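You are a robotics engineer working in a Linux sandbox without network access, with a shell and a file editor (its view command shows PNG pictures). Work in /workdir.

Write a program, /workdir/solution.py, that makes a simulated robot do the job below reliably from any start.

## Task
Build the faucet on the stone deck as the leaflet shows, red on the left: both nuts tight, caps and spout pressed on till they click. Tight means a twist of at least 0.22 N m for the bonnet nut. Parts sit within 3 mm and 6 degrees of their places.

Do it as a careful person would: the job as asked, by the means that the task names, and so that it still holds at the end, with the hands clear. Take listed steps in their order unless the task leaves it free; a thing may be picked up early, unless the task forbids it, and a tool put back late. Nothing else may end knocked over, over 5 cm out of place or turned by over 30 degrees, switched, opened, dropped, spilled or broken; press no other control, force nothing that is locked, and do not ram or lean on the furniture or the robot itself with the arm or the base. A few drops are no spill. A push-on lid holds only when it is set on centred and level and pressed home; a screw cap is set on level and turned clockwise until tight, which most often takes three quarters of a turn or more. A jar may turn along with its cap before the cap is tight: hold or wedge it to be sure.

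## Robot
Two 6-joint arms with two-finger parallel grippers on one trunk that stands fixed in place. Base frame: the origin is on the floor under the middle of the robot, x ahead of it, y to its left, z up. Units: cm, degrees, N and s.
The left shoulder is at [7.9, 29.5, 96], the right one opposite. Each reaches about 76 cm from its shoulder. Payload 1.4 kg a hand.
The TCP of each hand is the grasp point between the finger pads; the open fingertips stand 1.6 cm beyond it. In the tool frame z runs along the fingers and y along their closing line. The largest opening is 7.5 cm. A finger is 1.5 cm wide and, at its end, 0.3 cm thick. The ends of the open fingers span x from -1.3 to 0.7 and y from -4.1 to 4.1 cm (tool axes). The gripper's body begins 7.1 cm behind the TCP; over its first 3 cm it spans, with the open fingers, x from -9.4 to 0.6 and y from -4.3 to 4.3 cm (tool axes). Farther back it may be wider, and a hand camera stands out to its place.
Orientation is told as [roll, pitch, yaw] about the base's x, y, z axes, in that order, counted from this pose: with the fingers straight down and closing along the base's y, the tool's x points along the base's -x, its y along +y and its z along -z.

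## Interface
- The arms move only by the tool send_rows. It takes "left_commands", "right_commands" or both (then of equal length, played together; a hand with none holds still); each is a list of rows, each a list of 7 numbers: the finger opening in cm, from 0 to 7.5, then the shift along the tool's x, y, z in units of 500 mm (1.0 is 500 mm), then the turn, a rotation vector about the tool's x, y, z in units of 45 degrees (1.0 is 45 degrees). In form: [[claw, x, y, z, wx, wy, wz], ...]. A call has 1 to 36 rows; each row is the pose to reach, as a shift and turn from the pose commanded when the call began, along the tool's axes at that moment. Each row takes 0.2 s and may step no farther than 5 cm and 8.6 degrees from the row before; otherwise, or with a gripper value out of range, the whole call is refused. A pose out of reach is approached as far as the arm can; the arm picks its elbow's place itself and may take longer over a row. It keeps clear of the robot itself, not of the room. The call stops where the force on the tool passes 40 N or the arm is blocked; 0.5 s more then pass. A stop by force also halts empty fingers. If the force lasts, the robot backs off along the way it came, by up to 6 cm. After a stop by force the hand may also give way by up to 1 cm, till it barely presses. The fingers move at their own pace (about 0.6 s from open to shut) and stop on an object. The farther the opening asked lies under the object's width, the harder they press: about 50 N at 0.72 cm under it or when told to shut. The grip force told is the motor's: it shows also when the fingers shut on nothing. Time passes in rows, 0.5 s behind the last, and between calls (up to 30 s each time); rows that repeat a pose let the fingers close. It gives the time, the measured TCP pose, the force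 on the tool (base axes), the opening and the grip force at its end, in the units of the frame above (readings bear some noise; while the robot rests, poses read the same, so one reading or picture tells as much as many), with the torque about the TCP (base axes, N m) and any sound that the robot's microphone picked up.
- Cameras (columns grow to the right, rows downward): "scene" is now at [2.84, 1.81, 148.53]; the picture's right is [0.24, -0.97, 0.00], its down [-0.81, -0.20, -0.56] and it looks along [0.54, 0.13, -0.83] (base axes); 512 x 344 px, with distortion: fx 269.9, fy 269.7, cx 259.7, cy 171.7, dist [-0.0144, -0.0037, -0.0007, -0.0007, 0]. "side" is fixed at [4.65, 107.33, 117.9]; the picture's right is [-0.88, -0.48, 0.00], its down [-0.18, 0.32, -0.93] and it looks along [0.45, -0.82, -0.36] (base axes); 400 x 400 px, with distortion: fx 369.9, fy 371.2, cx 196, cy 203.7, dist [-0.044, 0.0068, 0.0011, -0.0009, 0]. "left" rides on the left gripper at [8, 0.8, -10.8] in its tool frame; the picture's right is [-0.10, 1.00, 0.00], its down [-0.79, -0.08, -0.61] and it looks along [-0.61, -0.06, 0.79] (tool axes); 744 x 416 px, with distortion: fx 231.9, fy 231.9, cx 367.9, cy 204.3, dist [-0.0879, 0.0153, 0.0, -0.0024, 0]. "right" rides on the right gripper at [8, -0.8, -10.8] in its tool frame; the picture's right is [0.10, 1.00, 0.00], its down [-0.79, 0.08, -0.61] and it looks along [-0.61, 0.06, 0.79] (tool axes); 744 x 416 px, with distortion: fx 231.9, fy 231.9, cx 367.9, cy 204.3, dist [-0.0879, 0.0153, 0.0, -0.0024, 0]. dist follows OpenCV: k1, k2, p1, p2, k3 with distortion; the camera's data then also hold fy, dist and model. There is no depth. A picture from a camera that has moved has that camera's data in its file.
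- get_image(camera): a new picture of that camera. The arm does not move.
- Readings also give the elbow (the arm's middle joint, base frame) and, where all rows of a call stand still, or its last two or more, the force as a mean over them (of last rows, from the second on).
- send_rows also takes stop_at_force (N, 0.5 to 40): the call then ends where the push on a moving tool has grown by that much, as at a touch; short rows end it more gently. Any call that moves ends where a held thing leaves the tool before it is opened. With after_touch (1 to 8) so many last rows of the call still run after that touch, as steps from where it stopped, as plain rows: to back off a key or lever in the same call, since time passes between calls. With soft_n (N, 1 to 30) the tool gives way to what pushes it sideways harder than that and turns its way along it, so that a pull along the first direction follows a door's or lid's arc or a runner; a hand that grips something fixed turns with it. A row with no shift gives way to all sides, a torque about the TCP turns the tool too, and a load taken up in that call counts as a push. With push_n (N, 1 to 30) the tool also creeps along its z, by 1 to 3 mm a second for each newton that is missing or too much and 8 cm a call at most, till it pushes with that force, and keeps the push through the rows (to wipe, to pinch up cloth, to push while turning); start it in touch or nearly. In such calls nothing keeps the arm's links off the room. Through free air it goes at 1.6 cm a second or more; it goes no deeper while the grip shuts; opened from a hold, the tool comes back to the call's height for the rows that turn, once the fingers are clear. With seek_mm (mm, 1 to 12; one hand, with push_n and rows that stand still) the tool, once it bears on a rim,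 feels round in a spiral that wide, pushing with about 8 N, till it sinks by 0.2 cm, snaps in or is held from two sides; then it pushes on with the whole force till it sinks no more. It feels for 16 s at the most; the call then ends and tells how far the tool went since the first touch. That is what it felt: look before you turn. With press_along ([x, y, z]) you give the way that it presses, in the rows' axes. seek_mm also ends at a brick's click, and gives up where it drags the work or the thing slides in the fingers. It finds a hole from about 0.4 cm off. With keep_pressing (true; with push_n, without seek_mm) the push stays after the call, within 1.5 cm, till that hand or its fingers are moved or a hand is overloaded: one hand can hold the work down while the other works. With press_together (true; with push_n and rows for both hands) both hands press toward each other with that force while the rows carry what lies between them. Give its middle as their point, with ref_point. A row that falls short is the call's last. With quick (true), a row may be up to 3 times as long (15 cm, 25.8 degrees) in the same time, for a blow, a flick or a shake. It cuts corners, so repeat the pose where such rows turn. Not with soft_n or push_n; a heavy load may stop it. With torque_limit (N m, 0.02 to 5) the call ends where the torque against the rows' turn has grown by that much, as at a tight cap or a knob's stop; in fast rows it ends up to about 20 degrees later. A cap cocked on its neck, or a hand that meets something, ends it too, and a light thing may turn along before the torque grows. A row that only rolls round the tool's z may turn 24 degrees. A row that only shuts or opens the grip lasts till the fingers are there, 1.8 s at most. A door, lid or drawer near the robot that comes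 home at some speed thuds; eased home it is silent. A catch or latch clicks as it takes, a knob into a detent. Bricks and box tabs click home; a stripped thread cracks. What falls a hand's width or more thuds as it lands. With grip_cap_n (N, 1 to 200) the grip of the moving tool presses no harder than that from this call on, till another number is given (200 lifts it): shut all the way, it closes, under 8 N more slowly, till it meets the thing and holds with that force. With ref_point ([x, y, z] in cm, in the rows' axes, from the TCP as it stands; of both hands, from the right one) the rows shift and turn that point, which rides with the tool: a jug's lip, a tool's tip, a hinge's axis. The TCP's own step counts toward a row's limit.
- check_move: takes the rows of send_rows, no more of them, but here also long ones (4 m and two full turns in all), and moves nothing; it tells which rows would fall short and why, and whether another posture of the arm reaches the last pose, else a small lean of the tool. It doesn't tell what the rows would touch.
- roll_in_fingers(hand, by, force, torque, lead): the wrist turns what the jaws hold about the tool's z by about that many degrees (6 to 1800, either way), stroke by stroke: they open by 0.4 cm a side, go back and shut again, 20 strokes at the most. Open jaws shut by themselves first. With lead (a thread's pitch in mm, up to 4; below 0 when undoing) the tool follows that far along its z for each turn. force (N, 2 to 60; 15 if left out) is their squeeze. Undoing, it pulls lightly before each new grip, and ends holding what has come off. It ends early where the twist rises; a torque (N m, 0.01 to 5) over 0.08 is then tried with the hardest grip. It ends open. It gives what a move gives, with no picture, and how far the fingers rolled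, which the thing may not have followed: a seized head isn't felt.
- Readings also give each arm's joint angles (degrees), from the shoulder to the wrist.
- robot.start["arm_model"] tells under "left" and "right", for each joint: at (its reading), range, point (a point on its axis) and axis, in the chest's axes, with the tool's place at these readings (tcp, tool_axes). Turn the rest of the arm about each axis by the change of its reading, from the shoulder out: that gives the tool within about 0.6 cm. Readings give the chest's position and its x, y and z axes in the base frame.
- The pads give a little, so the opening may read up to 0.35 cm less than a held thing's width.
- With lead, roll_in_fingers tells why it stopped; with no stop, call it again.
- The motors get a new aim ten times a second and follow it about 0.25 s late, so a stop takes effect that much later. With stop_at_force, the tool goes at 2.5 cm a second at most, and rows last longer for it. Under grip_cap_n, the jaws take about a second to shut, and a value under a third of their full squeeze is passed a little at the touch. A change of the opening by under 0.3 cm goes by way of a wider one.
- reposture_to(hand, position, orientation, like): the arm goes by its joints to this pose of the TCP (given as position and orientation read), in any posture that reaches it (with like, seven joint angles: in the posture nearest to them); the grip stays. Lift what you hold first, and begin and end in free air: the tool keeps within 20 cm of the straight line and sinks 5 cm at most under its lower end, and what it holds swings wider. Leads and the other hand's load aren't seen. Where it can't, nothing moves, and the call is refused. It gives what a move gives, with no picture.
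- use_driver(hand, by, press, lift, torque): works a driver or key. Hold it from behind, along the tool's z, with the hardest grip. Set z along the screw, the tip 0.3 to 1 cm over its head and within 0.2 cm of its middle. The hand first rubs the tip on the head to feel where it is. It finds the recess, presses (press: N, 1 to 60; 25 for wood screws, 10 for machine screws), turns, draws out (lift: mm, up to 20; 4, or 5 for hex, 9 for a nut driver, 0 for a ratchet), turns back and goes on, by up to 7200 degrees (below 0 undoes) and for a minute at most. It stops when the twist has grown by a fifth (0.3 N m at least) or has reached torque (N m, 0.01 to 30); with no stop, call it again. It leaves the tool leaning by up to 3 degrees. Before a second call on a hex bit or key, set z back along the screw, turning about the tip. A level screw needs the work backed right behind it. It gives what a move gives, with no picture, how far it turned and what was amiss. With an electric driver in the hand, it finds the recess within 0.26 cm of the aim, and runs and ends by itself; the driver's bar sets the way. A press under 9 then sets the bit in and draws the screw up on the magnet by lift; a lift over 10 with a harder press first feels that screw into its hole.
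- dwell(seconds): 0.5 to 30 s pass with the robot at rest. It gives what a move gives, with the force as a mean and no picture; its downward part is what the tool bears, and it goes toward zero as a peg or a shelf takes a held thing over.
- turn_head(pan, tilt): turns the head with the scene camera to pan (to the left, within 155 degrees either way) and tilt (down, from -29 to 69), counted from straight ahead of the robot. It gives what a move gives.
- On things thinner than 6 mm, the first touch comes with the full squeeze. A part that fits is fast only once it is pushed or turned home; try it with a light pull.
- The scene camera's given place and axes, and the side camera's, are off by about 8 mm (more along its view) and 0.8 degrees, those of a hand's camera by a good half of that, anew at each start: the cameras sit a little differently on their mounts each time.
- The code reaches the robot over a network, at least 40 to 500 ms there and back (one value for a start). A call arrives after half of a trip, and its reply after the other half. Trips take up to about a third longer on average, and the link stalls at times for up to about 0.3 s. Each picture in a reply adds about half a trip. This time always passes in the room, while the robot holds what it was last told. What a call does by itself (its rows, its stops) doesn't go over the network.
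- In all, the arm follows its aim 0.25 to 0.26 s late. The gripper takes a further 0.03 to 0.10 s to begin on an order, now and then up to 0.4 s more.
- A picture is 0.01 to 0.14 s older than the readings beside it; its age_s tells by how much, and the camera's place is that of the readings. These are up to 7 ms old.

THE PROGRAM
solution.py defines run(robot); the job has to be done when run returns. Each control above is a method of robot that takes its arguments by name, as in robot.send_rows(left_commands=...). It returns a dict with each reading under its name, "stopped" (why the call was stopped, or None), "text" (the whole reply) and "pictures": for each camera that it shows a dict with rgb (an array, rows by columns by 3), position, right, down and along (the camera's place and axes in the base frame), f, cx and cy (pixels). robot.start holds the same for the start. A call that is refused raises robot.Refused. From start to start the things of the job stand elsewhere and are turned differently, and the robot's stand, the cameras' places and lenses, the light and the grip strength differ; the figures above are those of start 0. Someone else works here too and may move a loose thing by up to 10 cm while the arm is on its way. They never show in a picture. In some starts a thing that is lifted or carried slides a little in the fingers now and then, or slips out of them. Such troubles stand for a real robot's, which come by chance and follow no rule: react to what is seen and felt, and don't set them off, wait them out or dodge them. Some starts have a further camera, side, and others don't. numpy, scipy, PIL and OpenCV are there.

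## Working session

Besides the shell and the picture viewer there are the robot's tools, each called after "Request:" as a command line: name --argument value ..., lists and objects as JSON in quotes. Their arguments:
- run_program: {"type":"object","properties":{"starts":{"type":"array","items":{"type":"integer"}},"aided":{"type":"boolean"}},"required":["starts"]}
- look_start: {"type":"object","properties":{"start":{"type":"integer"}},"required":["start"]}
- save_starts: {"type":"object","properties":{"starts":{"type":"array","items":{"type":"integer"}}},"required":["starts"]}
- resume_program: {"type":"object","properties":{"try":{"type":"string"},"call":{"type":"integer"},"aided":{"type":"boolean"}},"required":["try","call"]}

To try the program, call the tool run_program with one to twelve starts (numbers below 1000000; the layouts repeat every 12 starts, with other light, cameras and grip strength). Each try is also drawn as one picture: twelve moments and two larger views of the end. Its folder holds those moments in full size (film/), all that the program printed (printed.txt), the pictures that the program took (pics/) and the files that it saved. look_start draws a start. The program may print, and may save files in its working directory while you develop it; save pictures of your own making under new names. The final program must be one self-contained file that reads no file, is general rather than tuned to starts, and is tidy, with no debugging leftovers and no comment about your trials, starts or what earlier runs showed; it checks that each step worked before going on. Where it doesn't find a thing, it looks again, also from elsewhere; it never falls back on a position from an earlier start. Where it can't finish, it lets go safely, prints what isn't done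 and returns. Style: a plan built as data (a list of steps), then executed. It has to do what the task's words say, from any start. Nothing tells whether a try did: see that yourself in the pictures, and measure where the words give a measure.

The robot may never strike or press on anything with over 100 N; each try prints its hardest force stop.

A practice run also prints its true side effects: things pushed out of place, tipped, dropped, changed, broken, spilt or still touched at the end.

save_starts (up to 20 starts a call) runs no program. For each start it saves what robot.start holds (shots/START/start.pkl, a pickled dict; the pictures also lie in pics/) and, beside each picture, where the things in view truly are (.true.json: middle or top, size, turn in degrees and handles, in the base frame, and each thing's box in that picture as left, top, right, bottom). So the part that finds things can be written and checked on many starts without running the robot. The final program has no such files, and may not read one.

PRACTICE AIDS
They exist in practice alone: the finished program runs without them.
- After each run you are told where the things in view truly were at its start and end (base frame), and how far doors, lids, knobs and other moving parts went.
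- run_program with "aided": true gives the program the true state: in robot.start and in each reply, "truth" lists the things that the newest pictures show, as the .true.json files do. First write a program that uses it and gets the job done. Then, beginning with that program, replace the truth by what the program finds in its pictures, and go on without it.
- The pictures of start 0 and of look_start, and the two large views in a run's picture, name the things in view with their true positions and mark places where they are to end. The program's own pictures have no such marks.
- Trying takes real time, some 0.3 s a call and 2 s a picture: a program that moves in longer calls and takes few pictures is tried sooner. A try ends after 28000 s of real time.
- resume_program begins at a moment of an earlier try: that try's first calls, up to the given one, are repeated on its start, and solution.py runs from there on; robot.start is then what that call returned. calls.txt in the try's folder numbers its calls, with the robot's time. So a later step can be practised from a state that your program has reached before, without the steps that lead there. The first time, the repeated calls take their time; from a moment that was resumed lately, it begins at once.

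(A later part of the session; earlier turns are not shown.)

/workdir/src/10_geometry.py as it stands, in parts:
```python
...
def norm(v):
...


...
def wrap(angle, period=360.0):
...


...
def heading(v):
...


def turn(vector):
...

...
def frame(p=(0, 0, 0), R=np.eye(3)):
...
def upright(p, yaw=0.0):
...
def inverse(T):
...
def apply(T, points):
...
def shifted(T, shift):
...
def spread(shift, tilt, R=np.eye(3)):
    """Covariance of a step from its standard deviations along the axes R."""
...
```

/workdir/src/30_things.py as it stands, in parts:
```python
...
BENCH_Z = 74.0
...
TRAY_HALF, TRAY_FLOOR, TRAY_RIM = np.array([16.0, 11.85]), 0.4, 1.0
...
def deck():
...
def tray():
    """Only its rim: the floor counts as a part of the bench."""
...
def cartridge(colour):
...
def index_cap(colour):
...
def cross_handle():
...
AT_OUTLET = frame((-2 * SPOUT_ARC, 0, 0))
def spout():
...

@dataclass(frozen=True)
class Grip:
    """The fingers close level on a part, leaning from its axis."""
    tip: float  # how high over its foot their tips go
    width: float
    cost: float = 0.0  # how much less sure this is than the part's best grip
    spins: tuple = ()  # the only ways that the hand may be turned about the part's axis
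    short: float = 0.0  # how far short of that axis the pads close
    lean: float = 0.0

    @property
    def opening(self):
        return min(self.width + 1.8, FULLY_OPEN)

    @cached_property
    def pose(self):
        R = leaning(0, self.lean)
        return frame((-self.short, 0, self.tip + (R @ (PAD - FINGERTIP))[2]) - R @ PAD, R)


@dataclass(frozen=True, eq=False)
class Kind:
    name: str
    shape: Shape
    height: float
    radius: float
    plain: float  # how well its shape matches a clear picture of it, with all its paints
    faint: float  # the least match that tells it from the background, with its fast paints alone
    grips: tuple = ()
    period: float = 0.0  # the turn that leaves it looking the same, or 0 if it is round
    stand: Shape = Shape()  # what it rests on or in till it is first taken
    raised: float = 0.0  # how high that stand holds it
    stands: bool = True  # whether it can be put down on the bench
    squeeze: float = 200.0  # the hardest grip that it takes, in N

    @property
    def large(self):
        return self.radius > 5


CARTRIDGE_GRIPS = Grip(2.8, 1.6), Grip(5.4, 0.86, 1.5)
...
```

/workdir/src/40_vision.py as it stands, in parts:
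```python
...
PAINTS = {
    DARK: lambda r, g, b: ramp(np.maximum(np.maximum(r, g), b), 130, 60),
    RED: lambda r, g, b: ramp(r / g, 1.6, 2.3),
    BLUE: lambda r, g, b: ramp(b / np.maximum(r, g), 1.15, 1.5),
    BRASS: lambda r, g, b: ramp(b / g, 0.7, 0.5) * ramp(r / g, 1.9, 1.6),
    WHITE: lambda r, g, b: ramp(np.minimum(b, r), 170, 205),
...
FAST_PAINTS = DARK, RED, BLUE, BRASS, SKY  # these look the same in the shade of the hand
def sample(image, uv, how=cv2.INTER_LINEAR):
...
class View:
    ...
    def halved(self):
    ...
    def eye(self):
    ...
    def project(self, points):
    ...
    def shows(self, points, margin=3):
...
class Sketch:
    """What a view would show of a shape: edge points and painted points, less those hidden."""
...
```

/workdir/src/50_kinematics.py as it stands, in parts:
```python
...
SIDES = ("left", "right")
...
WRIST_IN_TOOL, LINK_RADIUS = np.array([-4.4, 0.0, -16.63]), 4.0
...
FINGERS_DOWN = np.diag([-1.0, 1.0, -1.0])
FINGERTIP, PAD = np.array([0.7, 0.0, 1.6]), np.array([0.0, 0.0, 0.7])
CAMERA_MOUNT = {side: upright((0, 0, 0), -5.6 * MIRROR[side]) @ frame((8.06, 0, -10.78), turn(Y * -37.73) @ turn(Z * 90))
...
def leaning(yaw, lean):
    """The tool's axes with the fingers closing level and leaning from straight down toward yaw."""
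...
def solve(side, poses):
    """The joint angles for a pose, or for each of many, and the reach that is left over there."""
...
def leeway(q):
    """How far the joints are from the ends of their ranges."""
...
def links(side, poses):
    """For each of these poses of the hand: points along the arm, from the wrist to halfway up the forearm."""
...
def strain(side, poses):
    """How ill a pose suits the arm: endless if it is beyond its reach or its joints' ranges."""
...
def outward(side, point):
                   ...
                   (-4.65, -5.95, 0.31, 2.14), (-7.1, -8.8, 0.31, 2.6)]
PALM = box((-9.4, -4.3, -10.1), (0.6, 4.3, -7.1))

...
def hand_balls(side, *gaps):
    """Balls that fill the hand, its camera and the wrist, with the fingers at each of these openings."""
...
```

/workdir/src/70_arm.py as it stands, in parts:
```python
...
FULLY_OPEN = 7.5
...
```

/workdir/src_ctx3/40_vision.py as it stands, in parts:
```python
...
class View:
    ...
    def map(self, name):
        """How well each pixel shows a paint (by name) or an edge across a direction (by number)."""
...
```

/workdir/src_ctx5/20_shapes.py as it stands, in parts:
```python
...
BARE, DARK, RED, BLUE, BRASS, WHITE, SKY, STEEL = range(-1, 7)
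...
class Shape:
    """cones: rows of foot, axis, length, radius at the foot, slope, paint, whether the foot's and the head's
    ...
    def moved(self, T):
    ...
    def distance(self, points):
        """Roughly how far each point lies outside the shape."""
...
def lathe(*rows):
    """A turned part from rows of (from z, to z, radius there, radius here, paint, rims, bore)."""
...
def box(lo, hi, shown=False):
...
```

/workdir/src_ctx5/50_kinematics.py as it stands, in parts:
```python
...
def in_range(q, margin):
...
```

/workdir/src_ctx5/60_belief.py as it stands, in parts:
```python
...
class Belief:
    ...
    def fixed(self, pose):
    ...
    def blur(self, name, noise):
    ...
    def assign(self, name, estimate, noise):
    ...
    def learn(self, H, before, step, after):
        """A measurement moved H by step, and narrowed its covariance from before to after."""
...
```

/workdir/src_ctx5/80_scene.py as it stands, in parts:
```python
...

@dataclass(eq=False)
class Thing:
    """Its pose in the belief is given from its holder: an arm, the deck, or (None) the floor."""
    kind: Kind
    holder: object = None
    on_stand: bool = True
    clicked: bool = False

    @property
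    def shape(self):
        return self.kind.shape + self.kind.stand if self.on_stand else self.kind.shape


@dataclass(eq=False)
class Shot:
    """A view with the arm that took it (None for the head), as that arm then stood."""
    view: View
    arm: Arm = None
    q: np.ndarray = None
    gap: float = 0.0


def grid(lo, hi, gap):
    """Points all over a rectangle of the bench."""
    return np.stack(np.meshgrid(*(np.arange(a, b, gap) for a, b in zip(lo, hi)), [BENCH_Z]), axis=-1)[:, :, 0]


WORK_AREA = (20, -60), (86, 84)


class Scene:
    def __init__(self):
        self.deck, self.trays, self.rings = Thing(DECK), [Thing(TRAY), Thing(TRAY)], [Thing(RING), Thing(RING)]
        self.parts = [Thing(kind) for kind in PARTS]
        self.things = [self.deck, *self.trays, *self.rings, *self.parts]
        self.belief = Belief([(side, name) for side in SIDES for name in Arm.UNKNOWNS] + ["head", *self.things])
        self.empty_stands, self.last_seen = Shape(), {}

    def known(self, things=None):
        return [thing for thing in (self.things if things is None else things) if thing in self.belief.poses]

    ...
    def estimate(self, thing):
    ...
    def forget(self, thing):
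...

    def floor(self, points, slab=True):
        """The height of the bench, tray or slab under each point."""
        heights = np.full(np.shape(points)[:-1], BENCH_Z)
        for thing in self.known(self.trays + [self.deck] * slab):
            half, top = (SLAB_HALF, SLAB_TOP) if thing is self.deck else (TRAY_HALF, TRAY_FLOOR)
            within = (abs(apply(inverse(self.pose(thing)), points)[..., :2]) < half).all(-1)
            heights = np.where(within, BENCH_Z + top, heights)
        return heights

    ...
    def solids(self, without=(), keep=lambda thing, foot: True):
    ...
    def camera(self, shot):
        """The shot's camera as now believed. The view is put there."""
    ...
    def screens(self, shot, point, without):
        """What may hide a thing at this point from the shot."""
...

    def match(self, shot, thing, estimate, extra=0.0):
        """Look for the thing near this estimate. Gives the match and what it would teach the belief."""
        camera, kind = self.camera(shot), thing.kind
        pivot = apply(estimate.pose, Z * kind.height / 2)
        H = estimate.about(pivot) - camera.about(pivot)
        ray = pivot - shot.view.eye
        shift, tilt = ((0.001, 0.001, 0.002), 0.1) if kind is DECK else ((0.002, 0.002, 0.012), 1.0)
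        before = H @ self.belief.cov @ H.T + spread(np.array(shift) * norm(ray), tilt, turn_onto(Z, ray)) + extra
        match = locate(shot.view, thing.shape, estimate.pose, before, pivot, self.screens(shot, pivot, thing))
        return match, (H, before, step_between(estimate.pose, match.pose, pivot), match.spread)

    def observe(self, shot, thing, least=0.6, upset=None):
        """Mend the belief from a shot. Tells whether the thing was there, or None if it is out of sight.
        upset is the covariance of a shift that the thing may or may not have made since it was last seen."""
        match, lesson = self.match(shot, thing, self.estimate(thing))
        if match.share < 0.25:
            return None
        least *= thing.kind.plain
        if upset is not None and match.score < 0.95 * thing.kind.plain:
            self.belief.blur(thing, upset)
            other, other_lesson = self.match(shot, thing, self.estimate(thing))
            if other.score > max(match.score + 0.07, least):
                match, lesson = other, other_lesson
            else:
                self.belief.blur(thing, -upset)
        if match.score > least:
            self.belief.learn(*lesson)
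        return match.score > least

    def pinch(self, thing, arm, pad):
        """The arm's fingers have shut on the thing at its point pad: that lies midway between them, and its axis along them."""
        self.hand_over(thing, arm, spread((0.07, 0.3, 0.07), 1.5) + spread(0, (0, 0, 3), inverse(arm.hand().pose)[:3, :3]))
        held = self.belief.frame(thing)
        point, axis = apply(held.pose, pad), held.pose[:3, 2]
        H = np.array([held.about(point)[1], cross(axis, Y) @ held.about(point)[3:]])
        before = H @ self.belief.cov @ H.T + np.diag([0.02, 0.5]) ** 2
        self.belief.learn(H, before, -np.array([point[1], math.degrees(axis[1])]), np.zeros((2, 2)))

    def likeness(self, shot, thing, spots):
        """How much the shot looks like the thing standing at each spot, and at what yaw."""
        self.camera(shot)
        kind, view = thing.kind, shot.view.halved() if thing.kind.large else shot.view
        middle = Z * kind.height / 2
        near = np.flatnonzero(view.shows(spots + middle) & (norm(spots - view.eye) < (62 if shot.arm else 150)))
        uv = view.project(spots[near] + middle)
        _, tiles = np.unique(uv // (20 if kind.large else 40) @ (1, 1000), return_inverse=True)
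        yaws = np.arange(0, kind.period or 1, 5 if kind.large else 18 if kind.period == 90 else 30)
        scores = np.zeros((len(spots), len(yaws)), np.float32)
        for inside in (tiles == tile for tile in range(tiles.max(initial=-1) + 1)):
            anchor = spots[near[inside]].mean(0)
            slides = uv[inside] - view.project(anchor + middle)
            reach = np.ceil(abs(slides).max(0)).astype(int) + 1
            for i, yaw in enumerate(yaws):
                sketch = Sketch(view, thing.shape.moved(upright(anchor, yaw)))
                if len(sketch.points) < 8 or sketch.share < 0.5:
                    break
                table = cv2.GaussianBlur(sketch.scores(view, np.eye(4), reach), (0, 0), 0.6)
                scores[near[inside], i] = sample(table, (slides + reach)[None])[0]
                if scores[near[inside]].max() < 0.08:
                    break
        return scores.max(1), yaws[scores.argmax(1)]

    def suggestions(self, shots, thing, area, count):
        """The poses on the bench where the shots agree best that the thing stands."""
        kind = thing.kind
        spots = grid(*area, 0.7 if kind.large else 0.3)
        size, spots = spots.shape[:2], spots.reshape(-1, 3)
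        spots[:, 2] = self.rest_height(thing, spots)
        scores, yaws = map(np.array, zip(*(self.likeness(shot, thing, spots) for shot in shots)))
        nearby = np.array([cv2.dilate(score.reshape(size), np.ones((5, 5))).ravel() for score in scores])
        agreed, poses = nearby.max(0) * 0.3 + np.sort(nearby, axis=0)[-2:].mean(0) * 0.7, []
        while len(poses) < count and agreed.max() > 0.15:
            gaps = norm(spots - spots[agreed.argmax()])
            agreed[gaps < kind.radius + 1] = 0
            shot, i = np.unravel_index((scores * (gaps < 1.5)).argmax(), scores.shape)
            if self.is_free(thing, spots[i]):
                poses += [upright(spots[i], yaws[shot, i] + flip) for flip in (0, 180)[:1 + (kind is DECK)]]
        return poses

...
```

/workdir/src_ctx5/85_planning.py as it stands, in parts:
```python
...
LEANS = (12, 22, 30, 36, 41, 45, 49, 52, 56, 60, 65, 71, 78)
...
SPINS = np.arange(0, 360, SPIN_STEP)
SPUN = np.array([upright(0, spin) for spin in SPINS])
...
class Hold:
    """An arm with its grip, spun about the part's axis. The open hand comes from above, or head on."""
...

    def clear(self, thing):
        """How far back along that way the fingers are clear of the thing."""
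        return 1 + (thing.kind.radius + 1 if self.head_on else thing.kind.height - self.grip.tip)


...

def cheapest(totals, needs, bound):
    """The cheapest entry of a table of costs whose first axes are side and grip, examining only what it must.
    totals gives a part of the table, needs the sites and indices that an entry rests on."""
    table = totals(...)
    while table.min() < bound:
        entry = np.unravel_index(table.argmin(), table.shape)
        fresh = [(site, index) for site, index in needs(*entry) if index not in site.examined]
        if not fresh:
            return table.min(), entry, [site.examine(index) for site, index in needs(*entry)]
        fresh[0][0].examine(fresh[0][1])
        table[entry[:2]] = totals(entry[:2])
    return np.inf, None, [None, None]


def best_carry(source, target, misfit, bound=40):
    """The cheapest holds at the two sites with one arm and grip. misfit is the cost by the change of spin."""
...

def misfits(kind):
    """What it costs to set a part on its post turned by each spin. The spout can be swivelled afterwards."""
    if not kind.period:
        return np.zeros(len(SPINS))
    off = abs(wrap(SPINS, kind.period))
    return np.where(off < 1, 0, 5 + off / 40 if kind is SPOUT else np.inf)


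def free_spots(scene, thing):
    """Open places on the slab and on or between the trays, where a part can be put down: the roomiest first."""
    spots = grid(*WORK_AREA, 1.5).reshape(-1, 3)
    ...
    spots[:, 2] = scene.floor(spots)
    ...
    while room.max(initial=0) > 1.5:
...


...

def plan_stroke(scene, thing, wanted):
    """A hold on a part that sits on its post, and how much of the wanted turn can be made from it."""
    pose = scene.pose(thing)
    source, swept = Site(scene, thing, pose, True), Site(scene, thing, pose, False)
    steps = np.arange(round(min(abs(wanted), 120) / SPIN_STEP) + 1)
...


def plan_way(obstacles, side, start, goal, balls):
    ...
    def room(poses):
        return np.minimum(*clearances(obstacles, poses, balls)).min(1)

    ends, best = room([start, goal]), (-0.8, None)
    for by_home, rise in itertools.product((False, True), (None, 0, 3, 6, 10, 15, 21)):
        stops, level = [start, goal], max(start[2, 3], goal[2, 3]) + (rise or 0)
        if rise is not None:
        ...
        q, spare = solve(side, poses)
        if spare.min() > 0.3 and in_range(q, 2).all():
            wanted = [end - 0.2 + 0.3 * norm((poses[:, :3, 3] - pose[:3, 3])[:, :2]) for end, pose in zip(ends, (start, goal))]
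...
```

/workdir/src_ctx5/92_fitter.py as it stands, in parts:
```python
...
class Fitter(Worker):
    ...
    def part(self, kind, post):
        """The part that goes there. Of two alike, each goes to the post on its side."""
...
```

```bash
cd /workdir; python3 - <<'EOF'
s = open('src/30_things.py').read()
i = s.index('@dataclass(frozen=True)\nclass Grip')
s = s[:i] + '''@dataclass(frozen=True)
class Grip:
    """The fingers close across a part's axis, leaning from it."""
    tip: float  # how high over its foot their tips go
    width: float
    cost: float = 0.0  # how much less sure this is than the part's best grip
    spins: tuple = ()  # the only ways that the hand may be turned about the part's axis
    short: float = 0.0  # how far short of that axis the pads close
    lean: float = 0.0
    bite: float = 0.0  # for a fallen part: how far the tips pass its axis, which they do at the height tip

    @property
    def opening(self):
        return min(self.width + 1.8, FULLY_OPEN)

    @cached_property
    def pose(self):
        R = leaning(0, self.lean)
        if self.bite:
            return frame(Z * self.tip - R @ (FINGER_END - Z * self.bite), R)
        return frame((-self.short, 0, self.tip + (R @ (PAD - FINGERTIP))[2]) - R @ PAD, R)


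UPRIGHT = np.eye(4)


def upside_down(height):
    return frame(Z * height, turn(X * 180))


def on_its_side(middle, radius, slope=0.0, spin=0.0):
    return frame(Z * radius, turn(Y * (90 - slope))) @ upright(-Z * middle, spin)


@dataclass(frozen=True, eq=False)
class Kind:
    name: str
    shape: Shape
    height: float
    radius: float
    plain: float  # how well its shape matches a clear picture of it, with all its paints
    faint: float  # the least match that tells it from the background, with its fast paints alone
    grips: tuple = ()
    period: float = 0.0  # the turn that leaves it looking the same, or 0 if it is round
    stand: Shape = Shape()  # what it rests on or in till it is first taken
    raised: float = 0.0  # how high that stand holds it
    squeeze: float = 200.0  # the hardest grip that it takes, in N
    hollow: bool = False  # whether a fingertip finds a hold in its top
    rests: tuple = (UPRIGHT,)  # its poses over a floor that it has fallen on
    waists: tuple = ()  # where it can be gripped then
    tilts: tuple = ()  # tilts from which it drops back on its foot

    @property
    def large(self):
        return self.radius > 5


SQUARELY = 0, 90, 180, 270
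DECK = Kind("deck", deck(), 12.4, 6.5, 0.75, 0.42, period=360)
TRAY = Kind("tray", tray(), TRAY_RIM, 11.0, 0.7, 0.35, period=180)
RING = Kind("empty holder", lathe((0, 1.0, 1.6, 1.6, DARK, "fh", 1.09)), 1.0, 1.6, 0.8, 0.45)
RED_CARTRIDGE = Kind("red cartridge", cartridge(RED), 7.72, 1.3, 0.58, 0.38, (Grip(2.8, 1.6), Grip(5.4, 0.86, 1.5)),
                     rests=(UPRIGHT, on_its_side(3.86, 1.55, 8.5), on_its_side(3.86, 1.06, -9.3)),
                     waists=(Grip(3.8, 1.6), Grip(6.3, 0.86, 1.0)))
BLUE_CARTRIDGE = replace(RED_CARTRIDGE, name="blue cartridge", shape=cartridge(BLUE))
NUT = Kind("bonnet nut", lathe((0, 1.78, 1.845, 1.845, BRASS, "fh", 0.89)), 1.78, 1.85, 0.8, 0.45,
           (Grip(0.45, 3.65), Grip(0.85, 3.65, 2.0)), hollow=True,
           rests=(UPRIGHT, on_its_side(0.89, 1.845)), waists=(Grip(0.89, 3.65),), tilts=(22, 42))
TALL_BASE = Kind("tall base", lathe((0, 1.15, 2.72, 2.37, BARE, "f"), (1.15, 3.28, 2.37, 2.37, BARE, "h"),
                                    (3.28, 4.68, 2.37, 1.36, STEEL, "h", 0.89)), 4.68, 2.72, 0.8, 0.34,
                 (Grip(1.35, 4.74), Grip(2.3, 4.74, 1.5)), hollow=True,
                 rests=(UPRIGHT, on_its_side(2.34, 2.46, -6), upside_down(4.68)), waists=(Grip(2.3, 4.74),), tilts=(18, 32))
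HANDLE = Kind("cross handle", cross_handle(), 2.17, 2.4, 0.5, 0.24, (Grip(0.45, 6.72, 0.0, SQUARELY),), period=90,
              rests=(UPRIGHT, upside_down(2.17)), waists=(Grip(1.35, 6.72, 0.0, SQUARELY),), tilts=(45, 65))
RED_CAP = Kind("red index cap", index_cap(RED), 1.46, 1.1, 0.75, 0.43, (Grip(0.35, 2.19), Grip(0.72, 2.19, 3.0)),
               rests=(UPRIGHT, on_its_side(0.73, 1.095), upside_down(1.46)), waists=(Grip(0.7, 2.19),), tilts=(20, 38))
BLUE_CAP = replace(RED_CAP, name="blue index cap", shape=index_cap(BLUE))
GASKET = Kind("gasket", lathe((0, 0.5, 2.75, 2.75, DARK, "fh", 0.835)), 0.5, 2.75, 0.8, 0.42,
              (Grip(-0.45, 5.45), Grip(0.02, 5.45, 5.0)),
              stand=lathe((-0.9, 0, 2.0, 2.0, BARE, "")), raised=0.9, squeeze=12.0)
LOW_BASE = Kind("low base", lathe((0, 1.2, 2.69, 2.69, BARE, "fh"), (1.2, 2.1, 2.69, 1.79, STEEL, "h", 0.83)),
                2.1, 2.69, 0.8, 0.34, (Grip(0.3, 5.3), Grip(0.72, 5.3, 3.0)), hollow=True,
                rests=(UPRIGHT, on_its_side(1.05, 2.69), upside_down(2.1)), waists=(Grip(0.6, 5.3),), tilts=(35, 60))
ROD = Kind("lift rod", lathe((0, 9.4, 0.3, 0.3, BARE, "h")), 9.4, 1.16, 0.8, 0.38, (Grip(4.5, 0.6), Grip(6.5, 0.6, 0.3)),
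           stand=lathe((0, 2.5, 1.16, 1.16, DARK, "fh")),
           rests=(on_its_side(4.7, 0.3),), waists=(Grip(5.6, 0.6), Grip(7.6, 0.6, 0.3)))
ROD_CAP = Kind("white rod cap", lathe((0, 1.04, 0.78, 0.78, BARE, "f"), (1.04, 1.98, 0.87, 0.87, WHITE, "f"),
                                      (1.98, 2.2, 0.87, 0.55, WHITE, "h")), 2.2, 0.87, 0.68, 0.23, (Grip(0.75, 1.7),),
               rests=(UPRIGHT, on_its_side(1.1, 0.87, 3)), waists=(Grip(1.4, 1.7),), tilts=(14, 25))
SPOUT = Kind("spout", spout(), 14.0, 1.41, 0.8, 0.35,
             (Grip(4.2, 2.12), Grip(8.8, 2.12, 0.5, (0,), 0.15), Grip(8.8, 2.12, 0.5, (180,), -0.15),
              Grip(10.6, 2.12, 2.0, (0,), 1.1), Grip(10.6, 2.12, 2.0, (180,), -1.1)), period=360,
             stand=lathe((0, 7.3, 1.0, 1.0, DARK, "f")).moved(AT_OUTLET),
             rests=(on_its_side(7, 1.3, -2, 90), on_its_side(7, 1.3, -2, -90)), waists=(Grip(5.8, 2.12), Grip(8.0, 2.12)))
PARTS = (RED_CARTRIDGE, BLUE_CARTRIDGE, NUT, NUT, TALL_BASE, TALL_BASE, HANDLE, HANDLE, RED_CAP, BLUE_CAP,
         GASKET, LOW_BASE, ROD, ROD_CAP, SPOUT)
'''
open('src/30_things.py', 'w').write(s)

s = open('src/50_kinematics.py').read()
a = "FINGERTIP, PAD = np.array([0.7, 0.0, 1.6]), np.array([0.0, 0.0, 0.7])"
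assert a in s
s = s.replace(a, "FINGERTIP, FINGER_END, PAD = np.array([(0.7, 0.0, 1.6), (0.1, 0.0, 1.6), (0.0, 0.0, 0.7)])")
open('src/50_kinematics.py', 'w').write(s)

s = open('src/80_scene.py').read()
def rep(a, b):
    global s
    assert s.count(a) == 1, a
    s = s.replace(a, b)
rep(s[s.index('@dataclass(eq=False)\nclass Thing'):s.index('@dataclass(eq=False)\nclass Shot')], '''class Thing:
    """Its pose in the belief is given from its holder: an arm, another thing, or (None) the floor.
    rest is its pose over the floor that it last rested on. Without one, it is as it was laid out."""

    def __init__(self, kind, rest=None):
        self.kind, self.holder = kind, None
        self.rest, self.on_stand = (frame(Z * kind.raised), True) if rest is None else (rest, False)

    @property
    def shape(self):
        return self.kind.shape + self.kind.stand if self.on_stand else self.kind.shape

    @property
    def fallen(self):
        return self.rest[2, 2] < 0.9

    @property
    def lying(self):
        return abs(self.rest[2, 2]) < 0.9

    @property
    def fitted(self):
        return isinstance(self.holder, Thing)


''')
rep("self.empty_stands, self.last_seen = Shape(), {}", "self.empty_stands, self.last_seen, self.letdowns = Shape(), {}, []")
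rep('''    def floor(self, points, slab=True):''', '''    def give_up(self, thing):
        """The thing is not where it was believed to be."""
        self.letdowns.append((thing.kind, self.pose(thing)))
        self.forget(thing)

    def distrust(self, kind, pose):
        """How often such a thing was sought in vain in this pose."""
        return sum(other is kind and norm((pose - tried)[:3, 3]) < 1 and pose[:3, 2] @ tried[:3, 2] > 0.8
                   for other, tried in self.letdowns)

    def floor(self, points, slab=True):''')
rep("def match(self, shot, thing, estimate, extra=0.0):", "def match(self, shot, thing, estimate, extra=0.0, heeded=FAST_PAINTS):")
rep("self.screens(shot, pivot, thing))", "self.screens(shot, pivot, thing), heeded)")
rep(s[s.index('    def observe('):s.index('    def pinch(')], '''    def observe(self, shot, thing, upset=None):
        """Mend the belief from a shot. Tells whether the thing was there, or None if it is out of sight.
        upset is the covariance of a shift that the thing may or may not have made since it was last seen."""
        match, lesson = self.match(shot, thing, self.estimate(thing))
        if match.share < (0.12 if thing is self.deck else 0.25):
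            return None
        least = thing.kind.faint * (0.8 if thing.holder else 1.0)
        if upset is not None and match.score < 1.8 * thing.kind.faint:
            self.belief.blur(thing, upset)
            other, other_lesson = self.match(shot, thing, self.estimate(thing))
            if other.score > max(match.score + 0.06, least):
                match, lesson = other, other_lesson
            else:
                self.belief.blur(thing, -upset)
        if match.score > least:
            self.belief.learn(*lesson)
        return match.score > least

''')
s = s[:s.index('    def likeness(')] + '''    def likeness(self, shot, thing, spots):
        """How much the shot looks like the thing resting at each spot, and at what yaw."""
        self.camera(shot)
        kind, long = thing.kind, thing.kind.large or thing.lying and thing.kind.height > 7
        view, middle = shot.view.halved() if long else shot.view, apply(thing.rest, Z * kind.height / 2)
        near = np.flatnonzero(view.shows(spots + middle) & (norm(spots - view.eye) < (62 if shot.arm else 150)))
        uv = view.project(spots[near] + middle)
        _, tiles = np.unique(uv // (20 if long else 40) @ (1, 1000), return_inverse=True)
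        period = 360 if thing.lying else kind.period or 1
        yaws = np.arange(0, period, 5 if kind.large else 10 if long or kind is HANDLE else 30)
        scores = np.zeros((len(spots), len(yaws)), np.float32)
        for inside in (tiles == tile for tile in range(tiles.max(initial=-1) + 1)):
            anchor = spots[near[inside]].mean(0)
            slides = uv[inside] - view.project(anchor + middle)
            reach = np.ceil(abs(slides).max(0)).astype(int) + 1
            for i, yaw in enumerate(yaws):
                sketch = Sketch(view, thing.shape.moved(upright(anchor, yaw) @ thing.rest))
                if len(sketch.points) < 8 or sketch.share < 0.5:
                    break
                table = cv2.GaussianBlur(sketch.scores(view, np.eye(4), reach), (0, 0), 0.6)
                scores[near[inside], i] = sample(table, (slides + reach)[None])[0]
                if scores[near[inside]].max() < 0.08:
                    break
        return scores.max(1), yaws[scores.argmax(1)]

    def suggestions(self, shots, thing, area, count):
        """The poses on the bench where the shots agree best that the thing rests."""
        kind = thing.kind
        spots = grid(*area, 0.7 if kind.large else 0.3)
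        size, spots = spots.shape[:2], spots.reshape(-1, 3)
        spots[:, 2] = self.floor_for(thing, spots)
        scores, yaws = map(np.array, zip(*(self.likeness(shot, thing, spots) for shot in shots)))
        nearby = np.array([cv2.dilate(score.reshape(size), np.ones((5, 5))).ravel() for score in scores])
        agreed, poses = nearby.max(0) * 0.3 + np.sort(nearby, axis=0)[-2:].mean(0) * 0.7, []
        while len(poses) < count and agreed.max() > 0.15:
            gaps = norm(spots - spots[agreed.argmax()])
            agreed[gaps < kind.radius + 1] = 0
            shot, i = np.unravel_index((scores * (gaps < 1.5)).argmax(), scores.shape)
            flips = [upright(spots[i], yaws[shot, i] + flip) @ thing.rest for flip in (0, 180)]
            if self.is_free(thing, flips[0]):
                poses += flips[:1 + (kind is DECK or thing.lying)]
        return poses

    def floor_for(self, thing, points):
        return BENCH_Z if thing.kind.large else self.floor(points)

    def is_free(self, thing, pose):
        """Whether nothing else is known to be there."""
        if thing.kind is TRAY:
            return all(norm(self.foot(tray) - pose[:3, 3]) > 20 for tray in self.known(self.trays))
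        if thing.lying:
            return np.mean(self.solids().distance(apply(pose, thing.shape.skin)) < 0.02) < 0.25
        others = self.solids(keep=lambda other, _: other.kind is not TRAY)
        return self.room((pose @ inverse(thing.rest))[:3, 3], others) > 0.6 * thing.kind.radius

    def resting(self, thing, shift):
        """How unsure the pose of a thing is that was found on the bench."""
        if thing.kind.large:
            return spread((shift, shift, 0.05), (0.15, 0.15, 5))
        if thing.lying:
            return spread((shift, shift, 0.2), (3, 3, 10))
        return spread((shift, shift, 0.12), (3, 3, 10) if thing.kind is HANDLE else (1, 1, 12))

    def weigh(self, thing, pose, shots):
        """How well the nearest shots bear out that the thing rests about there, and where just."""
        middle = apply(pose, Z * thing.kind.height / 2)
        ranges = {shot: norm(self.camera(shot).pose[:3, 3] - middle) for shot in shots}
        doubt, merits, weights = self.resting(thing, 0.8), [], []
        for shot in sorted(shots, key=ranges.get):
            if shot.view.shows(middle, 10) and len(merits) < 3:
                match, _ = self.match(shot, thing, self.belief.fixed(pose), doubt, PAINTS)
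                if match.share > 0.4:
                    merits.append(match.score / thing.kind.plain)
                    weights.append(match.share ** 2 / ranges[shot] ** 3)
                    if merits[-1] > 0.45:
                        pose, doubt = match.pose, match.spread + self.resting(thing, 0.2) * 0.3
        return np.average(merits, weights=weights) if merits else 0.0, pose

    def guises(self, thing):
        """The thing in each way that it may be resting now."""
        if thing not in self.last_seen:
            return [Thing(thing.kind)]
        on_stand = thing.on_stand and len(thing.kind.stand.cones) > 0
        return [Thing(thing.kind)] * on_stand + [Thing(thing.kind, rest) for rest in thing.kind.rests]

    def find(self, things, shots, area=WORK_AREA):
        """Look for things whose places are unknown. Tells whether all were found."""
        missing = {kind: [thing for thing in things if thing.kind is kind and thing not in self.belief.poses]
                   for kind in (thing.kind for thing in things)}
        offers = []
        for kind, alike in missing.items():
            for guise in max(map(self.guises, alike), key=len, default=()):
                for pose in self.suggestions(shots[:1] if kind.large else shots, guise, area, len(alike) + 2 + 5 * guise.lying):
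                    merit, pose = self.weigh(guise, pose, shots)
                    if merit > (0.45 if guise.fallen else 0.6):
                        offers.append((merit - 0.05 * guise.fallen - 0.2 * self.distrust(kind, pose), guise, pose))
        for _, guise, pose in sorted(offers, key=lambda offer: -offer[0]):
            if missing[guise.kind] and self.is_free(guise, pose):
                thing = missing[guise.kind].pop(0)
                thing.rest, thing.on_stand = guise.rest, guise.on_stand
                self.settle(thing, pose)
                for shot in shots:
                    self.observe(shot, thing)
        return not any(missing.values())

    def settle(self, thing, pose):
        """The thing rests on the floor, in about this pose."""
        under = pose @ inverse(thing.rest)
        spot = under[:3, 3] * (1, 1, 0)
        thing.holder, pose = None, upright(spot + Z * self.floor_for(thing, spot), heading(under[:3, 0])) @ thing.rest
        self.belief.assign(thing, self.belief.fixed(pose), self.resting(thing, 2.0 if thing is self.deck else 0.6))
'''
open('src/80_scene.py', 'w').write(s)

s = open('src/85_planning.py').read()
rep(s[s.index('    def clear(self, thing):'):s.index('def cheapest(')], '''    def clear(self, thing, part):
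        """How far back along that way the fingers are clear of the thing, which has the pose part."""
        top = apply(part, thing.kind.shape.skin)[:, 2].max()
        return 1 + (thing.kind.radius + 1 if self.head_on else top - apply(self.hand(part), FINGER_END)[2])


def grips_for(thing):
    grips = [replace(grip, lean=lean) for grip in thing.kind.grips for lean in LEANS]
    for waist, bite in itertools.product(thing.kind.waists if thing.fallen else (), (0.25, 0.55, 0.9)):
        if waist.width / 6 < bite < waist.width / 1.5:
            grips += [replace(waist, lean=lean, bite=bite, cost=waist.cost + 4 - 2 * bite) for lean in range(-175, 180, 10)]
    return grips


def clearances(obstacles, side, poses, balls):
    """For each pose of the hand and each of its balls: the room to the obstacles, and the height over the bench.
    The last ball also stands for the rest of the arm."""
    poses = np.array(poses)
    points = balls[:, :3] @ poses[:, :3, :3].transpose(0, 2, 1) + poses[:, None, :3, 3]
    room = obstacles.distance(points) - balls[:, 3]
    room[:, -1] = np.minimum(room[:, -1], obstacles.distance(links(side, poses)).min(1) - LINK_RADIUS)
    return room, points[..., 2] - balls[:, 3] - BENCH_Z


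class Site:
    """A pose of a part, and what it costs to hold it there and up to rise over it: by side, grip and spin.
    The costs begin as the arms' strain; the want of room is added for those that are examined."""

    def __init__(self, scene, thing, grips, pose, taking, rise=1.5):
        self.scene, self.thing, self.grips, self.pose, self.taking = scene, thing, grips, pose, taking
        self.floor = scene.floor(apply(pose, Z * thing.kind.height / 2), slab=False) - BENCH_Z
        self.examined = {}
        hands = pose @ SPUN @ np.array([grip.pose for grip in grips])[:, None]
        lowest = (hands[..., 2, :3] @ HAND_CORNERS.T).min(-1) + hands[..., 2, 3] - BENCH_Z
        costs = 0.8 * np.arccos(np.clip(-hands[..., 2, 2], -1, 1)) ** 2 + 4 * abs(hands[..., 2, 1])
        costs[(lowest < self.floor - 0.3) | (abs(hands[..., 2, 1]) > 0.5)] = np.inf
        for row, grip in zip(costs, grips):
            row += taking * grip.cost
            if taking and grip.spins:
                row[~np.isin(SPINS, grip.spins)] = np.inf
        self.costs, fit = np.array([costs, costs]), np.isfinite(costs)
        for table, side in zip(self.costs, SIDES):
            table[fit] += np.maximum(strain(side, hands[fit]), strain(side, frame(Z * rise) @ hands[fit]))

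    @cached_property
    def others(self):
        return self.scene.solids([self.thing], lambda other, foot: other.kind.large or norm(foot - self.pose[:3, 3]) < 38)

    @cached_property
    def own(self):
        return self.thing.shape.moved(self.pose)

    def examine(self, index):
        """The hold at this index, with its cost made final."""
        if index not in self.examined:
            side, grip = SIDES[index[0]], self.grips[index[1]]
            holds = [Hold(side, grip, SPINS[index[2]], head_on) for head_on in (False, True)]
            costs = [self.crowding(holds[0], self.others, grip.width, (grip.width + grip.opening) / 2, grip.opening)]
            if grip.bite and clearances(self.own, side, [holds[0].hand(self.pose)], hand_balls(side, grip.width))[0].min() < -0.15:
                costs = [np.inf]
            if (self.taking or grip.bite) and np.isfinite(costs[0]):
                costs = [costs[0] + self.crowding(holds[0], self.own, grip.opening),
                         costs[0] + self.crowding(holds[1], self.own + self.others, grip.opening) + 0.3]
            self.costs[index] += min(costs)
            self.examined[index] = holds[np.argmin(costs)]
        return self.examined[index]

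    def crowding(self, hold, obstacles, *gaps):
        balls, poses = hand_balls(hold.side, *gaps), np.array([hold.hand(self.pose, back) for back in (0, 1, 2.2, 3.6, 5.2, 7)])
        room, height = clearances(obstacles, hold.side, poses, balls)
        room, height, tips = room.min(0), height.min(0) - self.floor, balls[:, 2] > -1.5
        rest = min(room[~tips].min(), height[~tips].min())
        if min(room[tips].min(), height[tips].min() + 0.15) < 0.03 or rest < 0.1 or leeway(solve(hold.side, poses)[0]).min() < 3:
            return np.inf
        return 6 * max(0.8 - room[tips].min(), 0) ** 2 + 2 * max(1.3 - rest, 0) ** 2


''')
rep(s[s.index('def misfits('):s.index('def free_spots(')], '''def misfits(kind, swivels=False):
    """What it costs to set a part down turned by each spin from the way it should be."""
    off = abs(wrap(SPINS, kind.period)) if kind.period else 0 * SPINS
    return np.where(off < 1, 0, 5 + off / 40 if swivels else np.inf)


''')
rep(s[s.index('@dataclass\nclass Leg'):s.index('def plan_stroke(')], '''@dataclass(eq=False)
class Stop:
    """A place on a part's way: where it is let go, and where it is then taken up again."""
    put: Site
    take: Site
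    rest: np.ndarray
    cost: float


def stops_for(scene, thing, grips):
    """The ways to put a part down on the bench. A fallen one may also be laid down, or let go tilted."""
    kind, others = thing.kind, scene.solids([thing])
    ways = [(rest, 0) for rest in kind.rests if rest is UPRIGHT or thing.fallen and Thing(kind, rest).lying]
    ways += [(UPRIGHT, tilt) for tilt in kind.tilts if thing.fallen]
    for spot in free_spots(scene, thing):
        standing = Site(scene, thing, grips, frame(spot), True)
        for rest, tilt in ways:
            level = rest is UPRIGHT and not tilt
            for yaw in np.arange(0, kind.period or 1, 15) if level else np.arange(0, 360, 30):
                pose = upright(spot, yaw) @ frame(R=turn(Y * tilt)) @ rest
                pose[2, 3] += spot[2] - apply(pose, kind.shape.skin)[:, 2].min()
                skin = apply(pose, kind.shape.skin)
                if (scene.floor(skin) == spot[2]).all() and scene.room(skin * (1, 1, 0) + Z * spot[2], others).min() > 1:
                    same = rest is UPRIGHT and not kind.period
                    take = standing if same else Site(scene, thing, grips, upright(spot, yaw) @ rest, True)
                    yield Stop(Site(scene, thing, grips, pose, False), take, rest, 3 if level else 5 + tilt / 20)


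@dataclass
class Leg:
    """One carry of a part: to its seat, or else to a stop on the way."""
    cost: float
    take: Hold
    put: Hold
    stop: Stop = None


def plan_leg(scene, thing, pose, seat, rise):
    """The next carry of a part from this pose toward its seat. It makes stops if that is easier, or the only way."""
    def least(site, onward):
        return (site.costs.min(-1) + onward).min()

    def search(source, depth, bound):
        best = Leg(*best_carry(source, target, misfits(thing.kind, thing.kind is SPOUT), bound))
        hopes = {stop: least(source, arriving[stop]) + to_go[depth - 1][stop] for stop in stops} if depth else {}
        for stop in sorted(hopes, key=hopes.get)[:30]:
            room = min(best.cost, bound) - stop.cost - to_go[depth - 1][stop]
            cost, take, put = best_carry(source, stop.put, misfits(thing.kind), room)
            if take:
                cost += stop.cost + search(stop.take, depth - 1, min(best.cost, bound) - cost - stop.cost).cost
                best = min(best, Leg(cost, take, put, stop), key=lambda leg: leg.cost)
        return best

    grips = grips_for(thing)
    start, target = Site(scene, thing, grips, pose, True), Site(scene, thing, grips, seat, False, rise)
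    leg = search(start, 0, 40)
    if leg.cost > 9 and examine_best(start):
        stops = list(stops_for(scene, thing, grips))
        arriving = {stop: 1.3 * stop.put.costs.min(-1) + stop.cost for stop in stops}
        onward, to_go = 1.3 * target.costs.min(-1), []
        for depth in range(1, 4 if thing.fallen else 2):
            to_go.append({stop: least(stop.take, onward) for stop in stops})
            onward = np.min([onward] + [arriving[stop] + to_go[-1][stop] for stop in stops], axis=0)
            if depth == 1 or not leg.take:
                leg = search(start, depth, 40 + 20 * depth)
    if leg.take and not leg.take.grip.bite:
        leg.put = replace(leg.put, head_on=leg.take.head_on)
    return leg if leg.take else None


def examine_best(site, bound=40):
    """The easiest hold at a site, if there is one."""
    return cheapest(lambda where: site.costs[where].copy(), lambda *index: [(site, index)], bound)[2][0]


@dataclass
class Hook:
    """Shut fingertips, turned on edge, that reach into the top of a part."""
    side: str
    lean: float
    roll: float

    def hand(self, top):
        out = outward(self.side, top)
        R = leaning(heading(out), self.lean) @ turn(Z * self.roll)
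        return frame(top + 0.4 * out - R @ FINGER_END, R)


def plan_drag(scene, thing, seat, rise):
    """A hook, and the shortest slide with it that takes a part to where it can be gripped."""
    kind, foot, others = thing.kind, scene.foot(thing), scene.solids([thing])
    hooks = [Hook(*choice) for choice in itertools.product(SIDES, (40, 45, 50, 56, 62, 68), (90, -90))]
    least_room = min(kind.radius + 0.8, scene.room(foot, others) - 0.1)
    for length, way in itertools.product(np.arange(3, 31, 3), SPUN[::2, :3, 0]):
        slides = np.outer(np.arange(0, length + 1), way)
        if way[0] > 0.1 or np.ptp(scene.floor(foot + slides)) or scene.room(foot + slides, others).min() < least_room:
            continue
        if not examine_best(Site(scene, thing, grips_for(thing), frame(foot + slides[-1]), True), 5 + length / 6):
            continue
        costs = []
        for hook in hooks:
            poses = np.array([shifted(hook.hand(foot + Z * kind.height), slide) for slide in (Z * 2, *slides)])
            balls = hand_balls(hook.side, 0.0)
            room = np.minimum(*clearances(others, hook.side, poses, balls)).min()
            costs.append(strain(hook.side, poses).max() + (2 * max(1.5 - room, 0) ** 2 if room > 0.2 else np.inf))
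        if min(costs) < np.inf and plan_leg(scene, thing, frame(foot + slides[-1]), seat, rise):
            return hooks[np.argmin(costs)], slides[-1] + 0.5 * way
    return None, None


''')
rep("    source, swept = Site(scene, thing, pose, True), Site(scene, thing, pose, False)",
    "    source, swept = (Site(scene, thing, grips_for(thing), pose, taking) for taking in (True, False))")
rep("np.minimum(*clearances(obstacles, poses, balls)).min(1)", "np.minimum(*clearances(obstacles, side, poses, balls)).min(1)")
rep("    ends, best = room([start, goal]), (-0.8, None)\n", "    ends, best = room([start, goal]), (-0.8, None)\n    q_ends, spare_ends = solve(side, np.array([start, goal]))\n")
rep("if spare.min() > 0.3 and in_range(q, 2).all():", "if spare.min() > min(0.7, spare_ends[0] - 0.04) and leeway(q).min() > min(2, leeway(q_ends).min() - 1):")
open('src/85_planning.py', 'w').write(s)

s = open('src/50_kinematics.py').read()
rep("PALM = box(", "HAND_CORNERS = np.array([(x, sign * y, z) for x, y, z in ((0.1, 0.5, 1.6), (-9.4, 4.3, -7.1), (10, 1.2, -11)) for sign in (1, -1)])\nPALM = box(")
open('src/50_kinematics.py', 'w').write(s)
EOF
```

```text
(no output)
```

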